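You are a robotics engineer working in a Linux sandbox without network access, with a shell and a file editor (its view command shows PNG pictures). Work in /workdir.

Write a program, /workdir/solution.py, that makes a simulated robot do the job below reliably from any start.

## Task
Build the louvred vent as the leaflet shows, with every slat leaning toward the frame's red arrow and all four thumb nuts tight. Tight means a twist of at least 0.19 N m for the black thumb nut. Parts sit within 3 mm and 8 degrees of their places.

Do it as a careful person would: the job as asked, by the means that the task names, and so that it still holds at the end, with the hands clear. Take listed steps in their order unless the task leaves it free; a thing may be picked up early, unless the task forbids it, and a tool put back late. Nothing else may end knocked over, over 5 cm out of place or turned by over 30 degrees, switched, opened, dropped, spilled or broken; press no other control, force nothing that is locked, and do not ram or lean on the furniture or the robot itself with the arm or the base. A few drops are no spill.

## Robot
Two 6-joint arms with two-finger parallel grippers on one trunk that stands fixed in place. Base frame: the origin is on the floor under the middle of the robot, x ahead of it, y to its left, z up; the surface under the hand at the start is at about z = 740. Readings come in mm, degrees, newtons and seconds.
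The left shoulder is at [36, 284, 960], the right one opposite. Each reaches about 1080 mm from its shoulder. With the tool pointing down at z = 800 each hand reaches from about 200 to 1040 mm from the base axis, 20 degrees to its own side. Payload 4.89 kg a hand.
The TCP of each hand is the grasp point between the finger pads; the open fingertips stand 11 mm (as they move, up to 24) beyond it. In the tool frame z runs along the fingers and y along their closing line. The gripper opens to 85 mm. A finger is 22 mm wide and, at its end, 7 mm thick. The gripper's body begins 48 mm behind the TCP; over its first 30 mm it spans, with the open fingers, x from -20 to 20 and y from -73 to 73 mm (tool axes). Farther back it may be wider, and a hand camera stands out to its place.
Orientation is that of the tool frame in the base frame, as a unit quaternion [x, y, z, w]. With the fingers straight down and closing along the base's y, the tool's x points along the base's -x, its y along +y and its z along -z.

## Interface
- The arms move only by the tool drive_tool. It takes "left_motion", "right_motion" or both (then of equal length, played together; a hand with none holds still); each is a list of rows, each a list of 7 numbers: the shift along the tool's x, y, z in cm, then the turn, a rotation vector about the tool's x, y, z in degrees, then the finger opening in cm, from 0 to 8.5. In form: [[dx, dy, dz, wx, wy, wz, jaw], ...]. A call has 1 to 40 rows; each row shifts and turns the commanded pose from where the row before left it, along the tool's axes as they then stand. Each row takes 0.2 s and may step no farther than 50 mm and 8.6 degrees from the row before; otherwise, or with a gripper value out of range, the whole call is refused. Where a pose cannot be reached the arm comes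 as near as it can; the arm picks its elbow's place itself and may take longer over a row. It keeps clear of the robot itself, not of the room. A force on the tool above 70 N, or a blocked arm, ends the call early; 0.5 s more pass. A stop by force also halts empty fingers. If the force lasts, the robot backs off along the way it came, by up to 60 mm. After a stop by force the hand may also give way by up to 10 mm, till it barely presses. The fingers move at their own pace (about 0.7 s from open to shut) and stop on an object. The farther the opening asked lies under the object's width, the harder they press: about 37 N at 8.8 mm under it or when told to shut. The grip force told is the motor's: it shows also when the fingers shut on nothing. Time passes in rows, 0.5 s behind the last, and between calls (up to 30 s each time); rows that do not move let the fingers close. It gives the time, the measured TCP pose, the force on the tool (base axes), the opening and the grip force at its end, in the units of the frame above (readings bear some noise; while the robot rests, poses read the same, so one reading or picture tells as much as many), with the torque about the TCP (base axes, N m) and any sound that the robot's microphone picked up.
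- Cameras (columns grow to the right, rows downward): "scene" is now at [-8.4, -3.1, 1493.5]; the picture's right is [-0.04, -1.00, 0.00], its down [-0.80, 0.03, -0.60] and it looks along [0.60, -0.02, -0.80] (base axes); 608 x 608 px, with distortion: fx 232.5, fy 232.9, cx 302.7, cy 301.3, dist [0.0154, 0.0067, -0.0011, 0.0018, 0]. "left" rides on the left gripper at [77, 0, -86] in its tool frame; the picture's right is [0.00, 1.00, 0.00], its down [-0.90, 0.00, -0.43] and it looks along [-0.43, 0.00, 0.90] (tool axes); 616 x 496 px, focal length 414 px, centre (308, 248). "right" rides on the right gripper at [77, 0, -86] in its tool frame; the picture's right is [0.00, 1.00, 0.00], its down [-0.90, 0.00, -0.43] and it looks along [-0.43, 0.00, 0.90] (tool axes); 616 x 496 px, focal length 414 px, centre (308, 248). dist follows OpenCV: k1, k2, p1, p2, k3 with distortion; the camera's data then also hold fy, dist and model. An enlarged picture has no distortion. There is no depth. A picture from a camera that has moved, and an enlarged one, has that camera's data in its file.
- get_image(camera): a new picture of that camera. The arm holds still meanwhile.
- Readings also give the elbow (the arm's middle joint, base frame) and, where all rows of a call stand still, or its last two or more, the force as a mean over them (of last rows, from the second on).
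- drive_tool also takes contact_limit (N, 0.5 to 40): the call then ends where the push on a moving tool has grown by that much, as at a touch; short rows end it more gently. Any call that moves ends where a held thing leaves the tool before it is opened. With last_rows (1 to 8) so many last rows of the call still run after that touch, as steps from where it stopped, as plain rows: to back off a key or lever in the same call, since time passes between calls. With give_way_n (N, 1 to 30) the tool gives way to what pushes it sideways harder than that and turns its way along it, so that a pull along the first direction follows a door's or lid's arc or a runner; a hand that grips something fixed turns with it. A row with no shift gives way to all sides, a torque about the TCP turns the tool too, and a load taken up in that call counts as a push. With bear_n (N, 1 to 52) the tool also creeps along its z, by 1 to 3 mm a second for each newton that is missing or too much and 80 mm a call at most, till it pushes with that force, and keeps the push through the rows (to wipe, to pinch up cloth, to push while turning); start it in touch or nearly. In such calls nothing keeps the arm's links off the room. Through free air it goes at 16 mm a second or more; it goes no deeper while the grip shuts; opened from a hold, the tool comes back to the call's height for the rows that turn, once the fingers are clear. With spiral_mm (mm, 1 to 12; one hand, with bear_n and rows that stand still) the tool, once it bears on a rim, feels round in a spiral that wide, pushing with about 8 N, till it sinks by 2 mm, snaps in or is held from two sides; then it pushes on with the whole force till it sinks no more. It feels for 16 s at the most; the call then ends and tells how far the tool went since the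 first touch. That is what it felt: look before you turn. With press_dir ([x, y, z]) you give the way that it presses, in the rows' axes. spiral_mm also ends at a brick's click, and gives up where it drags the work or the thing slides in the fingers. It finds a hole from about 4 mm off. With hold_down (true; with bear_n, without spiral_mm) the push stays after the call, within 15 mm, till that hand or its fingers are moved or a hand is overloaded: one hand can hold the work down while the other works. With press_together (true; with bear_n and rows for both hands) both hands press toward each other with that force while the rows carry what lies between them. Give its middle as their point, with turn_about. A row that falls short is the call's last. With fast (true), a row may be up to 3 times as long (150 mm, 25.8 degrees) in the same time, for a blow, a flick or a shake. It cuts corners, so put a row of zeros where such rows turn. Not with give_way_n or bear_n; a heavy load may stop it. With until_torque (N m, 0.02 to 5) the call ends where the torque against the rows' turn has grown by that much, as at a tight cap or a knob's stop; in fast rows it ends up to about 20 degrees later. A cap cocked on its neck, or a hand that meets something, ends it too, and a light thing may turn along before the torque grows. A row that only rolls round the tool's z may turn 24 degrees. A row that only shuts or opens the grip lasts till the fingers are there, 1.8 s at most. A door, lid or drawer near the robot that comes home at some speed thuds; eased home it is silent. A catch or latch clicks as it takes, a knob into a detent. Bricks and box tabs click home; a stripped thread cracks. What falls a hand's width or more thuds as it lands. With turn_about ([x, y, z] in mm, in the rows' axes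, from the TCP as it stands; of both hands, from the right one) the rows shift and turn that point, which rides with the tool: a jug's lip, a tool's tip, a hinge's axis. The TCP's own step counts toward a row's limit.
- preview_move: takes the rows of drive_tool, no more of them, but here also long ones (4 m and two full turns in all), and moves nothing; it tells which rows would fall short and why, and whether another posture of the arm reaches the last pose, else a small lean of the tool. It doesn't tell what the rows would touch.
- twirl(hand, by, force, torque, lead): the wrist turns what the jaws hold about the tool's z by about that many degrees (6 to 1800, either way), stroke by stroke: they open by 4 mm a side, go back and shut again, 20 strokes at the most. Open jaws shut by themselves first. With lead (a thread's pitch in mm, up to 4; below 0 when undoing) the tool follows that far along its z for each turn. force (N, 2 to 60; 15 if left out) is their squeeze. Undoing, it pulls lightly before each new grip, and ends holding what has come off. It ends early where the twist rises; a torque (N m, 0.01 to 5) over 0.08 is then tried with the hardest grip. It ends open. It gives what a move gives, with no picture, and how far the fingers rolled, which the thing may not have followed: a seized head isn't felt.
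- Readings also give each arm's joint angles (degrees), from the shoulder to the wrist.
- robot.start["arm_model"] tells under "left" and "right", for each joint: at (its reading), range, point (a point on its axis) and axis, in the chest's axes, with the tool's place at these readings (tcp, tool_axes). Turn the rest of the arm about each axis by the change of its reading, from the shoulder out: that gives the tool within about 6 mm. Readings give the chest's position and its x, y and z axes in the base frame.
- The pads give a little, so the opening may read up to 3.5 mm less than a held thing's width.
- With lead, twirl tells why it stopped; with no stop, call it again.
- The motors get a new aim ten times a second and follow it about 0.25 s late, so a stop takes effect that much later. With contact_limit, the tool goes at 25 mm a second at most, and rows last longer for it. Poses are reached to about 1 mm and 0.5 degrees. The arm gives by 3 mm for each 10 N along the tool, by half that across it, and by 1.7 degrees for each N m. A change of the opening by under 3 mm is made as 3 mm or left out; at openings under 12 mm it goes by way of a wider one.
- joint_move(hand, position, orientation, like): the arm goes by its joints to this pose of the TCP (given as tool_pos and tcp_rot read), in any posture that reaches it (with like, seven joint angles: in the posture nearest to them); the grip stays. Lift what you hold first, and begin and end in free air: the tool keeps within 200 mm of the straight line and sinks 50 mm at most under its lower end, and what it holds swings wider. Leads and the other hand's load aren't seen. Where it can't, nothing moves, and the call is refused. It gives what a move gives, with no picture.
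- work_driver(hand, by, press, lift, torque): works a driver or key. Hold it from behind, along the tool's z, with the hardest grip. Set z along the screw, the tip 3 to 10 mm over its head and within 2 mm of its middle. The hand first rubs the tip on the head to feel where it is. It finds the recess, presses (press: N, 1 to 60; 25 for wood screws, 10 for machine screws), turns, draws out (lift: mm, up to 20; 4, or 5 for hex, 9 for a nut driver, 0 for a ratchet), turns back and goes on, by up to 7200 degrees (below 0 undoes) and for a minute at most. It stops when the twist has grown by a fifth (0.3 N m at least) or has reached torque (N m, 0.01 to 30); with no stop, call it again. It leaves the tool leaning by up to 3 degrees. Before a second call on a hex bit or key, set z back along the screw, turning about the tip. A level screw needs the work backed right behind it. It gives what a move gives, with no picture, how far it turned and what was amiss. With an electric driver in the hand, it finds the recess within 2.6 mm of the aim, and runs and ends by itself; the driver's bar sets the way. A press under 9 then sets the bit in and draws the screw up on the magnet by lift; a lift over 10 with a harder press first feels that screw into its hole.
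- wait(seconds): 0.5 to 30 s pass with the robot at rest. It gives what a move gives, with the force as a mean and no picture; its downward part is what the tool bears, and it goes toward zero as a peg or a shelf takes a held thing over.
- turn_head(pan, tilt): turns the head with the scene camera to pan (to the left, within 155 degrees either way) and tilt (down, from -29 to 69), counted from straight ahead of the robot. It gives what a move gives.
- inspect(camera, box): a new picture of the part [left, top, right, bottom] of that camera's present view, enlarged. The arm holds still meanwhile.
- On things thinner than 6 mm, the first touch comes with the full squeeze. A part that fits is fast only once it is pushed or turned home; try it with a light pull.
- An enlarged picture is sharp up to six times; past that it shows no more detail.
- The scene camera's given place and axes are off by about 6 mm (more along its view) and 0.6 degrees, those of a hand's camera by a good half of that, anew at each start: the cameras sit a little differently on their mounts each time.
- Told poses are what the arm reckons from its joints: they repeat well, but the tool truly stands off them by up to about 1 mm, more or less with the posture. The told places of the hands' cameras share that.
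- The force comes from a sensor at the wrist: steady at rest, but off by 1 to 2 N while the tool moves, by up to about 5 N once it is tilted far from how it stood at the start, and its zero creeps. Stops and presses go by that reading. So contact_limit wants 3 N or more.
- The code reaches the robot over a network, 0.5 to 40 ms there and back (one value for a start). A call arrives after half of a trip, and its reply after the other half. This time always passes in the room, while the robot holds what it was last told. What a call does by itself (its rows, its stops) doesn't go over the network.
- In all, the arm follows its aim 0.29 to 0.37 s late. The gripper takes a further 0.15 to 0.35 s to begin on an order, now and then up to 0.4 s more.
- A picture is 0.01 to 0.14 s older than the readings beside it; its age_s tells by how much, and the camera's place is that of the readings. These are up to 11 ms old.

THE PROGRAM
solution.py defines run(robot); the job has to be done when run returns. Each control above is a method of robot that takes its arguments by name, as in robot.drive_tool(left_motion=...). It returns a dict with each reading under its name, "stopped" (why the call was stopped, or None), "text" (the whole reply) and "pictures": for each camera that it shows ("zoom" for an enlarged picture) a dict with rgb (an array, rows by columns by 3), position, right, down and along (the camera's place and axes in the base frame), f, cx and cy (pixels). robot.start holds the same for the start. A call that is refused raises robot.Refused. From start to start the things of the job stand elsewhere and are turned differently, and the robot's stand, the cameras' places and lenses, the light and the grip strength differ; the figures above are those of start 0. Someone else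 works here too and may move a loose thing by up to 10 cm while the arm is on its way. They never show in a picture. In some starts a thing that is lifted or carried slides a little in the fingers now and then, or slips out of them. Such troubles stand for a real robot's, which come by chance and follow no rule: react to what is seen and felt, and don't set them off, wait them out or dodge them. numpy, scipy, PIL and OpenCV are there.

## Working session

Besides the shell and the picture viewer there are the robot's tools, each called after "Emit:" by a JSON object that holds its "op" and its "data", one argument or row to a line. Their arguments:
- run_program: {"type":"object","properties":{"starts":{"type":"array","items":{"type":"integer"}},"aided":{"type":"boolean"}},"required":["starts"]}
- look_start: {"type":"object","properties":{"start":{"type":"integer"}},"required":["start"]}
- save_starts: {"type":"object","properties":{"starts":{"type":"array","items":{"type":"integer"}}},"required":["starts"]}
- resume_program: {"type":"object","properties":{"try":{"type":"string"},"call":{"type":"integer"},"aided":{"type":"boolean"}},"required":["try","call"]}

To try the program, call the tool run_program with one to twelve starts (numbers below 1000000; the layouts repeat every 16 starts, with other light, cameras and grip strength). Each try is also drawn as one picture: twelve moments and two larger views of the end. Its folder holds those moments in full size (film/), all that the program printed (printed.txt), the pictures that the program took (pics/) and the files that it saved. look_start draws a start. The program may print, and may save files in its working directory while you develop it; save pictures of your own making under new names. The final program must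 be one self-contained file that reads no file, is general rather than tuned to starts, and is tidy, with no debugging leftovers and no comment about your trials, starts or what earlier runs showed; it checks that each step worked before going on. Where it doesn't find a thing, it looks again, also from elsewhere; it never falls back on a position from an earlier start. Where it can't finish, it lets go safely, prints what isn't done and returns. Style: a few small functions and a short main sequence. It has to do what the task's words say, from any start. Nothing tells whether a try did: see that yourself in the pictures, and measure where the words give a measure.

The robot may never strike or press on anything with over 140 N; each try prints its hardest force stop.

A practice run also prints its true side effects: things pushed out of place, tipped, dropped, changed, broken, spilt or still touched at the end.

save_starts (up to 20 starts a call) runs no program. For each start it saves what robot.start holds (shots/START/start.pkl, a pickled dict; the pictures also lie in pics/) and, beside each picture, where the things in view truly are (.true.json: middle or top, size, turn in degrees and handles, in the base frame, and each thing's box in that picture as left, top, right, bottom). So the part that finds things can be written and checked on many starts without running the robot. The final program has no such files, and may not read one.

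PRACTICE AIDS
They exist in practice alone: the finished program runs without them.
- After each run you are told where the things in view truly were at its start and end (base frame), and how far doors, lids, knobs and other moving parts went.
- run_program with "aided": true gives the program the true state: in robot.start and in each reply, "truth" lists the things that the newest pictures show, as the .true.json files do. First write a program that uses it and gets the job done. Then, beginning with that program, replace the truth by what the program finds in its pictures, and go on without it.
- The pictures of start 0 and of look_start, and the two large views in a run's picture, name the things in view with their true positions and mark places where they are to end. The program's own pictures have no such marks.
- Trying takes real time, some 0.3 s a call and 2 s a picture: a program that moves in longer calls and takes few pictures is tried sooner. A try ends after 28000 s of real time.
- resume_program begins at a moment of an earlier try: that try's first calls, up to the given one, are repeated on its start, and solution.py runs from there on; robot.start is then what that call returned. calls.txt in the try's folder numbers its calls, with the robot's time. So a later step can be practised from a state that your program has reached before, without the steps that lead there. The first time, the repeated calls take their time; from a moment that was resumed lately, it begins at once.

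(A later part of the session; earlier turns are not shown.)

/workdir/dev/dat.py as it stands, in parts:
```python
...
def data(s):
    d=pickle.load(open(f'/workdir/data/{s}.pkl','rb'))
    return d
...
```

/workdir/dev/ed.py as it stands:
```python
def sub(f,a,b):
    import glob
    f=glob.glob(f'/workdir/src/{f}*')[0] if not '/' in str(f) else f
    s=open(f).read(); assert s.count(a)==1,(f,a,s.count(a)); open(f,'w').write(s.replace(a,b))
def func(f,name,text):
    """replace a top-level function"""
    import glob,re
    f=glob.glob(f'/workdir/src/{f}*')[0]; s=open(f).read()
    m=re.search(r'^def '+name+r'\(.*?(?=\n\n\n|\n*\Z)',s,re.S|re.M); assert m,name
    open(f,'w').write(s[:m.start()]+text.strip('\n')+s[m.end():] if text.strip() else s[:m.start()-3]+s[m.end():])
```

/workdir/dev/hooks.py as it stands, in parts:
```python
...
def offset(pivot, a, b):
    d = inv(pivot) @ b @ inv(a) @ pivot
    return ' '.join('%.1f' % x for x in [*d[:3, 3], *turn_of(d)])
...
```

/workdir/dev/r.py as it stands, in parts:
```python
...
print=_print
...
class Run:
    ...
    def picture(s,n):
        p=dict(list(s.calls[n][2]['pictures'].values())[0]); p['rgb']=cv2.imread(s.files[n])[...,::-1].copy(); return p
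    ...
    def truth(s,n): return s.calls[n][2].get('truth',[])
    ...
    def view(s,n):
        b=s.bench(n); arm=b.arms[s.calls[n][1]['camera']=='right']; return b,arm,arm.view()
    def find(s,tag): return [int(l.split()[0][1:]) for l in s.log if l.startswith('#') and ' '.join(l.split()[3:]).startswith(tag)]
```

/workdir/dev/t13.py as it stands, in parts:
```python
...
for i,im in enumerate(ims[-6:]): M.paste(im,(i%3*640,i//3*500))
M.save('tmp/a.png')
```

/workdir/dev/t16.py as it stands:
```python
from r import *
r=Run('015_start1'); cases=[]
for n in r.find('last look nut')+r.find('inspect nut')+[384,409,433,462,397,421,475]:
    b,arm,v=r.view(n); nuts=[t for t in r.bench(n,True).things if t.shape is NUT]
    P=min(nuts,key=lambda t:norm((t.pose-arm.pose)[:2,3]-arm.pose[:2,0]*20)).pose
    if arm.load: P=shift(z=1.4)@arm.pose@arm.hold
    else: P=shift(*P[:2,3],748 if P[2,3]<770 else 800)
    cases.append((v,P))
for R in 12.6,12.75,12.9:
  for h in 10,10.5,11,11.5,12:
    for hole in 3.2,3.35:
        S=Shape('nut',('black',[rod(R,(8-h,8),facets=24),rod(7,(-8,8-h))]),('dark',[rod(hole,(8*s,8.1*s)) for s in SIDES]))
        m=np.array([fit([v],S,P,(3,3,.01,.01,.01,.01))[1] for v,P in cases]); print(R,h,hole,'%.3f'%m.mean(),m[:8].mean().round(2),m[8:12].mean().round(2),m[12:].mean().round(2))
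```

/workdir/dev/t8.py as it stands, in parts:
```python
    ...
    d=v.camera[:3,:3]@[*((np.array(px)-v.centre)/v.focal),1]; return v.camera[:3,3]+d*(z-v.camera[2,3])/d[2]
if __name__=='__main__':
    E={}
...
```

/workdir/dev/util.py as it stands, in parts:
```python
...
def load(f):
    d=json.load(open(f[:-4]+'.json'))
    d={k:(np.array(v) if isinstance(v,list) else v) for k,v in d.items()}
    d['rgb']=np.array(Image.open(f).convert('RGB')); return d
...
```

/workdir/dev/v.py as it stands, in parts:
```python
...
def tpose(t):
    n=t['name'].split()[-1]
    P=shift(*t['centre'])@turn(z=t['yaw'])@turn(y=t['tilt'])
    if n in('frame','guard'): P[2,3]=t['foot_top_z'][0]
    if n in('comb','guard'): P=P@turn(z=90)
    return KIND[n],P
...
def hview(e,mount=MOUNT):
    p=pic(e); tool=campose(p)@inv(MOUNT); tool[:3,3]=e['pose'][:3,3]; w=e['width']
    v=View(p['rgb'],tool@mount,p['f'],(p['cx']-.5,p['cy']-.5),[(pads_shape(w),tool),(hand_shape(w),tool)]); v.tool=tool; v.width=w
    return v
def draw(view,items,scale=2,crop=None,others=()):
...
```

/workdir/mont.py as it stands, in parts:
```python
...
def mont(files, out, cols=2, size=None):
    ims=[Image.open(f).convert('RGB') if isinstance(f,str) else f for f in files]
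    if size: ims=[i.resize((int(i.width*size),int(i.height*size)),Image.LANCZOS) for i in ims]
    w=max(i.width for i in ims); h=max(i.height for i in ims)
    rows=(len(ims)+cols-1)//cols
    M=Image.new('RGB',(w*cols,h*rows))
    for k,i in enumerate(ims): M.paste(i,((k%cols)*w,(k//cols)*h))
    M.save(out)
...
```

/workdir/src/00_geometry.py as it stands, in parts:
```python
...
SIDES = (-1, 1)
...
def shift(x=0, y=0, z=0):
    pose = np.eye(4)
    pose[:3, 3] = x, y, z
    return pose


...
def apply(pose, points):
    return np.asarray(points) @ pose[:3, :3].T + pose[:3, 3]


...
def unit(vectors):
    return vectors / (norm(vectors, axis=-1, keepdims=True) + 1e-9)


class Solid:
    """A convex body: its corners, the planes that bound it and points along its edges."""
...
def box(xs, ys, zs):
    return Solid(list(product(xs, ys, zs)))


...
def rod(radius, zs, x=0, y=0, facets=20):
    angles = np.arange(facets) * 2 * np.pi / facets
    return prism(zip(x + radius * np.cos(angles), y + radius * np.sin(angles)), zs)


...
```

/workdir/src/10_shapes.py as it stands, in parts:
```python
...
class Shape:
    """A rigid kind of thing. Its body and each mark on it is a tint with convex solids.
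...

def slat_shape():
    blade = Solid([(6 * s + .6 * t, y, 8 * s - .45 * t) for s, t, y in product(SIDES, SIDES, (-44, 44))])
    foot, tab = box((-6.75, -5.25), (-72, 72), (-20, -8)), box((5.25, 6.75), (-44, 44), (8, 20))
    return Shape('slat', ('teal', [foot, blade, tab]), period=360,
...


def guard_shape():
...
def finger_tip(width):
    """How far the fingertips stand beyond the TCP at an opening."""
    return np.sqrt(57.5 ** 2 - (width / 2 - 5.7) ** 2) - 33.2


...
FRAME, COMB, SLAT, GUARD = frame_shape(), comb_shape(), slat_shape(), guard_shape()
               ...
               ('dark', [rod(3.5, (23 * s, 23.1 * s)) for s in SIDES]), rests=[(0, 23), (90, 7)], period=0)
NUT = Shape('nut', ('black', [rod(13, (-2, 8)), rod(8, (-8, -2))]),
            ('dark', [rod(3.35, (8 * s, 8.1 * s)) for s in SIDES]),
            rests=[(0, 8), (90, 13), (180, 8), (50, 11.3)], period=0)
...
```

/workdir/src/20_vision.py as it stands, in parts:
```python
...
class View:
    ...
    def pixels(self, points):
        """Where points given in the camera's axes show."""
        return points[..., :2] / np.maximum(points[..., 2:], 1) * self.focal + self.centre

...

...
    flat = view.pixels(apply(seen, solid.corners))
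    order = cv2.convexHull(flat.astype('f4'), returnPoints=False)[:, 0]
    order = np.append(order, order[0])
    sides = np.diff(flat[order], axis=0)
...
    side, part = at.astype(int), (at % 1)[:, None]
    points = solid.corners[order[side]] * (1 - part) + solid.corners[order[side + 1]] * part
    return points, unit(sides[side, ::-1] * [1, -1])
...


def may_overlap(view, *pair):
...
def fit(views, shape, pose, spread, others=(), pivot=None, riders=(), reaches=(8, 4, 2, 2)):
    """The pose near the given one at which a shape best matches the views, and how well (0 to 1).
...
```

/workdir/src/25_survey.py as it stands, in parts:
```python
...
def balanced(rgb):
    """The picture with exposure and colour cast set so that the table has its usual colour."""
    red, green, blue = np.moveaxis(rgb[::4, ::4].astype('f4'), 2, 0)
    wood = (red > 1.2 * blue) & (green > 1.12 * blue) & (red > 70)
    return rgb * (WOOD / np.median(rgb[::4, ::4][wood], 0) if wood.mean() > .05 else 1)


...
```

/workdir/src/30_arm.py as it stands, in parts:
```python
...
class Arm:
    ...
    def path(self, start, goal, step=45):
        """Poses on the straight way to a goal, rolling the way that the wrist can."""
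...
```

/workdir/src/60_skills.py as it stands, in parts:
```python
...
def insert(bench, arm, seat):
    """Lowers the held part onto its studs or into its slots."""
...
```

```bash
cd /workdir/dev && python - <<'E'
from ed import *
sub(10,"* 20.7","* 21")
func(20,'rim','''
def rim(view, solid, seen):
    """Points along a solid's silhouette, closer on its short sides, with their outward directions in the picture."""
    flat = view.pixels(apply(seen, solid.corners))
    order = cv2.convexHull(flat.astype('f4'), returnPoints=False)[:, 0]
    order = np.append(order, order[0])
    sides = np.diff(flat[order], axis=0)
    run = np.append(0, np.cumsum(np.minimum(norm(sides, axis=1), 900) ** POWER))
    at = np.interp(np.arange(.5, run[-1], SPACING), run, np.arange(len(run)))
    side, part = at.astype(int), (at % 1)[:, None]
    points = solid.corners[order[side]] * (1 - part) + solid.corners[order[side + 1]] * part
    return points, unit(sides[side, ::-1] * [1, -1])
POWER, SPACING = .5, 1
''')
E
cd .. && cat > dev/t17.py <<'E'
from r import *
def cases(names,shape):
    for name in names:
        r=Run(name)
        for n in r.find('hold'):
            b,arm,v=r.view(n)
            if arm.load.shape is not shape: continue
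            tool=v.blockers[0][1]; P=tool@arm.hold
            c=[t for t in r.truth(n) if t['name'].endswith(shape.name) and norm(t['centre']-P[:3,3])<12]
            if c: yield n,b,arm,v,tool,P,c[0]
if __name__=='__main__':
  C=[c for c in cases(['015_start1','015_start4'],SLAT) if abs(c[2].hold[0,3])<30 and c[0]<212]
  for V.POWER,V.SPACING in (1,3),(.5,1),(.3,.5):
    E=[]
    for n,b,arm,v,tool,P,t in C:
        pivot=tool@shift(z=finger_tip(arm.width)-6)
        fits=[fit([v],SLAT,pivot@shift(z=z)@inv(pivot)@P,(3,.5,3,1,3,.5),pivot=pivot,reaches=(8,4,2,2)) for z in (0,5)]
        Q,m=max(fits,key=lambda e:e[1]); e=(Q[:3,3]-t['centre'])@tool[:3,:3]; E.append([*e,m])
        if V.POWER==.5: print(n,[(offset(pivot,P,Q),round(float(m),2)) for Q,m in fits],((t['centre']-P[:3,3])@tool[:3,:3]).round(1))
    print(V.POWER,np.mean(E,0),np.std(E,0))
  n,b,arm,v,tool,P,t=C[0]; V.POWER,V.SPACING=.5,1
  im=draw(v,[(SLAT,P)],4).crop((900,150,1500,1900)); a=np.array(im); Image.fromarray(np.hstack([a[:600],a[550:1150],a[1150:]])).save('tmp/a.png')
E
python dev/t17.py
```

```text
1 [ 0.26 -0.05 -1.46  0.76] [1.01 0.67 3.07 0.03]
100 [('0.1 0.0 -0.9 0.6 -1.3 0.1', 0.72), ('-0.8 -0.1 2.9 0.9 -0.3 0.0', 0.67)] [0.7 0.8 0.2]
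106 [('0.6 -0.1 -1.3 1.2 -1.7 -0.1', 0.62), ('-0.1 -0.5 1.6 0.9 -0.8 -0.2', 0.52)] [ 0.1  0.3 -0.3]
121 [('-0.4 -0.0 0.4 -1.1 -0.5 -0.1', 0.69), ('-0.5 0.1 1.2 -1.2 -0.7 -0.1', 0.67)] [-0.3 -0.8 -1. ]
127 [('-0.4 0.1 0.5 -1.1 -0.2 -0.0', 0.71), ('-0.3 0.3 1.1 -0.9 -0.6 0.1', 0.67)] [ 0.5 -0.9 -0.4]
142 [('0.4 -0.2 1.7 -0.5 -1.9 -0.1', 0.71), ('-0.4 -0.1 4.3 -0.8 -1.1 -0.1', 0.68)] [-0.9 -0.5  5.6]
149 [('0.5 0.1 -1.3 -1.2 1.4 0.0', 0.59), ('-0.1 0.4 3.2 -1.5 2.4 0.0', 0.49)] [-0.9  0.8  4.6]
165 [('-0.4 -0.0 -0.4 -1.0 0.2 -0.1', 0.69), ('-0.4 0.1 1.0 -1.1 -0.3 -0.1', 0.65)] [ 0.4 -1.1 -0.5]
171 [('0.0 0.0 0.7 -1.0 -0.3 -0.0', 0.75), ('-0.0 0.1 1.3 -0.9 -0.5 -0.0', 0.74)] [ 1.2 -0.3 -0.3]
187 [('-0.5 0.0 0.4 -1.2 0.0 -0.1', 0.67), ('-0.5 0.1 1.2 -1.2 -0.6 -0.1', 0.67)] [-0.1 -0.1  0.2]
193 [('-0.3 0.2 0.7 -1.0 -0.3 0.0', 0.65), ('-0.2 0.4 1.4 -0.9 -0.8 0.1', 0.64)] [ 0.2 -0.  -0.1]
109 [('0.7 -0.1 -0.7 -0.8 -1.1 -0.1', 0.7), ('-0.1 0.0 2.1 -1.1 -0.2 -0.1', 0.66)] [-0.   0.3  0.8]
116 [('0.2 0.0 -0.1 -0.4 -1.0 0.0', 0.67), ('-0.4 0.1 2.2 -0.6 -0.3 -0.0', 0.7)] [-0.5  0.7  0.9]
118 [('-0.0 0.0 0.3 -0.1 -1.2 0.0', 0.71), ('-0.6 0.1 2.5 -0.4 -0.5 -0.0', 0.73)] [-0.5  0.6  1.2]
122 [('0.0 0.1 0.0 -0.2 -1.0 0.0', 0.71), ('-0.4 0.1 2.2 -0.6 -0.5 0.0', 0.76)] [-0.8  0.2  1.5]
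124 [('-0.3 0.0 1.6 -0.1 -0.6 -0.0', 0.73), ('-0.5 0.1 2.3 -0.3 -0.7 -0.0', 0.74)] [-0.7  0.3  1.1]
128 [('-0.3 0.0 0.9 -0.2 -0.7 0.0', 0.72), ('-0.5 0.1 2.4 -0.4 -0.5 -0.0', 0.74)] [-0.  -0.1  1.1]
130 [('-0.3 0.0 1.1 -0.2 -0.8 0.0', 0.71), ('-0.5 0.1 2.3 -0.4 -0.7 0.0', 0.72)] [-0.  -0.   0.8]
137 [('0.2 0.0 -0.6 -0.8 -1.1 -0.1', 0.74), ('-0.4 0.2 2.0 -1.1 -0.5 -0.1', 0.74)] [-0.3  0.4  0.8]
154 [('0.7 -0.2 0.0 -0.6 -1.8 -0.1', 0.67), ('-0.6 0.0 4.2 -0.9 -0.2 -0.2', 0.61)] [-0.6  0.1  3.3]
160 [('0.2 0.1 -0.6 -0.9 -1.7 0.0', 0.58), ('-0.8 0.3 4.5 -1.2 -0.5 0.0', 0.55)] [-0.9  1.2  3.2]
176 [('0.5 0.0 -0.8 0.8 -1.1 0.0', 0.65), ('0.1 -0.0 1.7 1.0 -0.8 0.0', 0.64)] [ 0.7 -0.3  0.5]
185 [('0.5 0.0 -0.9 0.7 -1.2 -0.0', 0.63), ('0.2 -0.0 1.7 0.9 -0.9 -0.0', 0.67)] [ 0.1 -0.4  0.1]
200 [('1.4 -0.3 1.1 -0.1 -2.3 -0.1', 0.73), ('0.4 -0.1 4.8 -0.6 -1.0 -0.2', 0.71)] [0.1 0.8 6.5]
206 [('0.9 0.1 -2.1 -0.9 0.6 0.1', 0.61), ('0.5 0.4 3.7 -1.5 2.8 -0.0', 0.54)] [-1.6  1.4  5.9]
208 [('-0.3 -0.1 1.5 0.4 -2.3 0.0', 0.69), ('-1.2 0.0 4.8 -0.0 -1.3 -0.0', 0.69)] [-1.5  0.1  6.2]
210 [('0.1 0.0 0.6 -0.2 -2.3 0.1', 0.73), ('-0.9 0.2 4.2 -0.7 -1.4 -0.0', 0.69)] [-1.4  1.   6.6]
0.5 [ 0.06 -0.03 -1.28  0.69] [0.85 0.67 2.85 0.05]
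0.3 [-0.1  -0.06 -0.77  0.64] [0.62 0.67 2.49 0.07]
```

View /workdir/tmp/a.png

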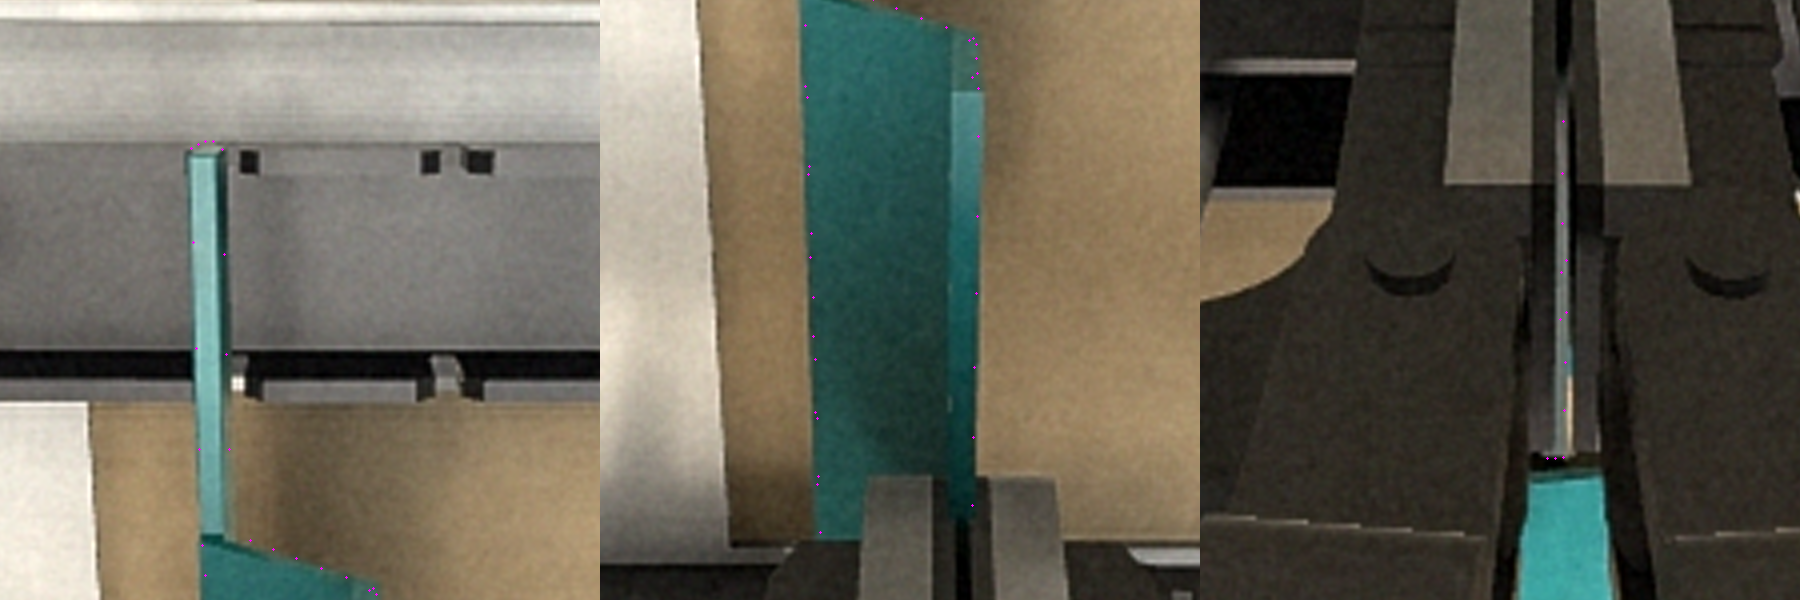

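```bash
cd /workdir && sed -i 's/for R in 12.6,12.75,12.9/for R in 12.3,12.45,12.6/; s/for h in 10,10.5,11,11.5,12/for h in 9,9.5,10,10.5/; s/for hole in 3.2,3.35/for hole in 3.25,/' dev/t16.py && python dev/t16.py | sort -k4 | tail -4
cat > dev/t18.py <<'E'
from t17 import *
C=[c for c in cases(['015_start1','015_start4'],SLAT) if abs(c[2].hold[0,3])<30 and c[0] in (100,121,165,187,109,118,176,171)]
print(C[0][-1],{t['name']:t['size'] for t in Run('015_start1').truth(475)})
M=pickle.load(open('tmp/mounts.pkl','rb')); O=[]
for s in STARTS[:4]:
    for e in data(s)['log']:
        if e['tag'] in('near',) and 'slat' in e['thing']['name']:
            v=hview(e,M[s,e['side']]); v.rgb=balanced(v.rgb).astype('f4'); O.append((v,tpose(e['thing'])[1]))
def shape(t,o,zb,zt,L,B):
    n=unit(np.array([zb,-o]))*t/2
    blade = Solid([(o * s + n[0] * u, y, zb * s +n[1] * u) for s, u, y in product(SIDES, SIDES, (-B, B))])
    return Shape('slat',('teal',[box((-o-t/2,-o+t/2),(-L,L),(-zt,-zb)),blade,box((o-t/2,o+t/2),(-B,B),(zb,zt))]))
def score(p):
    S=shape(*p); a=[fit([v],S,P,(3,.5,.1,1,.3,.5),pivot=tool@shift(z=18),reaches=(4,2,2))[1] for n,b,arm,v,tool,P,t in C]
    b=[fit([v],S,P,(3,3,.1,.3,2,1),reaches=(4,2,2))[1] for v,P in O]; return np.mean(a)+np.mean(b),np.mean(a),np.mean(b)
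p=np.array([1.5,6,8,20,72,44.]); cur=score(p); print(cur)
for it in range(4):
    for i,d in enumerate((.25,.15,.4,.3,.3,.25)):
        for sg in 1,-1:
            q=p.copy(); q[i]+=sg*d; s=score(q)
            if s[0]>cur[0]: p,cur=q,s; break
    print(p,cur)
E
python dev/t18.py
```

```text
12.6 9 3.25 0.834 0.88 0.68 0.91
12.6 10.5 3.25 0.836 0.89 0.68 0.91
12.6 10 3.25 0.842 0.89 0.7 0.91
12.6 9.5 3.25 0.844 0.89 0.71 0.91
{'name': 'louvre slat', 'centre': [724.0, -13.0, 799.0], 'size': [14.0, 144.0, 40.0], 'yaw': -90.0, 'tilt': 0, 'foot_top_z': [779.0, 819.0]} {'vent frame': [260.0, 164.0, 63.0], 'slotted comb': [232.0, 22.0, 20.0], 'louvre slat': [14.0, 144.0, 40.0], 'spacer sleeve': [14.0, 14.0, 46.0], 'finger guard': [236.0, 144.0, 22.0]}
(np.float64(1.441127242514899), np.float64(0.6773116713016045), np.float64(0.7638155712132946))
[ 1.75  6.15  7.6  19.7  71.7  43.75] (np.float64(1.5530587473816722), np.float64(0.7309529242368058), np.float64(0.8221058231448664))
[ 1.75  6.15  7.2  19.7  71.4  43.75] (np.float64(1.5746138631683624), np.float64(0.745620428692419), np.float64(0.8289934344759435))
[ 1.5   6.15  7.2  19.7  71.4  43.75] (np.float64(1.57581758438821), np.float64(0.7566327013406564), np.float64(0.8191848830475537))
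[ 1.5   6.15  7.2  19.7  71.4  43.75] (np.float64(1.57581758438821), np.float64(0.7566327013406564), np.float64(0.8191848830475537))
```

```bash
cd /workdir/dev && python - <<'E'
from ed import *
func(10,'slat_shape','''
def slat_shape():
    blade = Solid([(6.15 * s + .65 * t, y, 7.4 * s - .55 * t) for s, t, y in product(SIDES, SIDES, (-43.8, 43.8))])
    foot, tab = box((-7, -5.3), (-71.6, 71.6), (-19.8, -7.4)), box((5.3, 7), (-43.8, 43.8), (7.4, 19.8))
    return Shape('slat', ('teal', [foot, blade, tab]), period=360,
                 rests=[(66.4, 3.4), (3, 29), (-113.6, 3.4), (40, 12), (18, 18)])
''')
sub(10,"[rod(13, (-2, 8)), rod(8, (-8, -2))]","[rod(12.7, (-2, 8)), rod(7, (-8, -2))]")
sub(10,"rod(3.35,","rod(3.25,")
E
cd .. && sed -i 's/in (1,3),(.5,1),(.3,.5):/in (1,3),(.6,1.3),(.5,1),(.3,.5):/' dev/t17.py; python dev/t17.py | grep -vE "^(116|118|122|124|128|130|137|171|193|185) "; python - <<'E'
import sys; sys.path.insert(0,'dev')
from r import *
r=Run('015_start1'); ims=[]
for n in 384,409,433,462,390,414:
    b,arm,v=r.view(n); tool=v.blockers[0][1]; P=tool@arm.hold; pivot=tool@shift(z=finger_tip(arm.width)-6)
    fs=[fit([v],NUT,P,s,pivot=pivot,reaches=(12,6,3,2)) for s in ((3,.5,3,.3,.01,.5),(3,.5,3,1,5,.5))]
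    print(n,arm.hold[:3,3],[(offset(pivot,P,Q),round(float(m),2)) for Q,m in fs]); ims.append(draw(v,[(NUT,fs[0][0]),v.blockers[0]],4,crop=440))
mont(ims,'tmp/a.png',3)
E
```

```text
1 [ 0.15 -0.11 -0.77  0.79] [0.62 0.61 1.85 0.03]
0.6 [ 0.18 -0.11 -0.88  0.76] [0.56 0.61 1.79 0.03]
100 [('0.0 -0.1 -0.0 0.1 -0.7 0.0', 0.78), ('-0.8 -0.1 3.4 0.6 0.3 0.1', 0.77)] [0.7 0.8 0.2]
106 [('0.2 -0.1 0.2 1.1 -0.3 -0.1', 0.81), ('0.2 -0.1 0.6 1.1 -0.6 -0.1', 0.79)] [ 0.1  0.3 -0.3]
121 [('0.0 0.1 0.1 -0.4 -0.7 -0.1', 0.77), ('-0.7 0.1 2.8 -0.8 0.3 -0.1', 0.72)] [-0.3 -0.8 -1. ]
127 [('-0.0 0.1 0.0 -0.5 -0.2 0.1', 0.77), ('-0.8 0.2 2.9 -0.9 0.8 -0.0', 0.72)] [ 0.5 -0.9 -0.4]
142 [('0.7 -0.1 1.4 0.3 -2.1 -0.0', 0.76), ('-0.5 0.0 5.6 -0.2 -0.4 -0.1', 0.76)] [-0.9 -0.5  5.6]
149 [('0.2 0.2 0.2 -0.8 -1.1 0.2', 0.62), ('-0.6 0.4 3.2 -1.3 -0.7 0.1', 0.63)] [-0.9  0.8  4.6]
165 [('0.1 0.1 -0.2 -0.3 -0.2 -0.1', 0.72), ('-0.8 0.1 2.8 -0.7 1.0 -0.1', 0.69)] [ 0.4 -1.1 -0.5]
187 [('-0.2 0.1 0.1 -0.4 -0.1 -0.1', 0.75), ('-0.7 0.1 2.6 -0.8 0.4 -0.1', 0.7)] [-0.1 -0.1  0.2]
109 [('0.7 0.0 -0.1 -0.1 -0.6 -0.1', 0.73), ('-0.2 0.1 2.9 -0.5 0.5 -0.1', 0.74)] [-0.   0.3  0.8]
154 [('0.7 -0.0 0.7 0.1 -1.3 -0.1', 0.74), ('-0.2 0.0 3.7 -0.3 -0.1 -0.2', 0.72)] [-0.6  0.1  3.3]
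160 [('0.5 0.1 0.4 -0.5 -1.9 0.2', 0.67), ('-0.6 0.3 4.0 -1.0 -0.5 0.1', 0.73)] [-0.9  1.2  3.2]
176 [('0.5 -0.1 0.7 0.4 -0.6 0.1', 0.74), ('0.5 -0.1 1.2 0.5 -0.6 0.1', 0.73)] [ 0.7 -0.3  0.5]
200 [('1.4 -0.1 2.5 0.4 -1.8 -0.0', 0.73), ('0.5 -0.1 5.2 0.1 -0.6 -0.1', 0.74)] [0.1 0.8 6.5]
206 [('1.0 0.2 -0.7 -0.6 -2.2 0.2', 0.66), ('-0.3 0.3 3.6 -1.1 -1.0 0.2', 0.66)] [-1.6  1.4  5.9]
208 [('-0.2 -0.0 2.1 0.9 -2.0 0.1', 0.71), ('-1.2 0.0 5.2 0.4 -0.7 0.1', 0.73)] [-1.5  0.1  6.2]
210 [('0.0 0.1 1.6 0.2 -2.0 0.1', 0.76), ('-0.8 0.2 4.6 0.0 -0.8 0.1', 0.74)] [-1.4  1.   6.6]
0.5 [ 0.14 -0.1  -0.59  0.75] [0.6  0.61 1.91 0.04]
0.3 [ 0.07 -0.08 -0.27  0.72] [0.45 0.6  1.31 0.04]
384 [ 0.1   0.   21.99] [('-0.5 0.1 0.0 -0.0 0.0 0.0', 0.7), ('-0.2 0.1 -0.4 0.0 2.8 -0.0', 0.76)]
409 [ 0.3   0.   22.35] [('-0.6 0.0 0.8 0.0 0.0 0.0', 0.77), ('-0.2 0.0 0.0 0.1 3.3 -0.0', 0.87)]
433 [ 0.43  0.   22.2 ] [('-0.7 0.1 0.4 0.0 0.0 0.0', 0.83), ('-0.5 0.1 0.1 0.1 3.0 0.0', 0.89)]
462 [ 0.22  0.   22.59] [('-0.5 -0.0 -0.3 0.0 0.0 0.0', 0.68), ('-0.5 -0.0 -0.3 0.0 3.5 0.0', 0.78)]
390 [-0.96  0.09 23.03] [('-2.5 -0.0 -1.8 -0.0 0.0 0.0', 0.5), ('-1.9 -0.1 -2.5 -0.1 1.3 0.0', 0.52)]
414 [-0.79  0.05 23.95] [('-0.7 -0.1 -0.1 -0.0 0.0 0.0', 0.71), ('-0.2 -0.1 -1.0 -0.1 2.4 0.0', 0.77)]
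```

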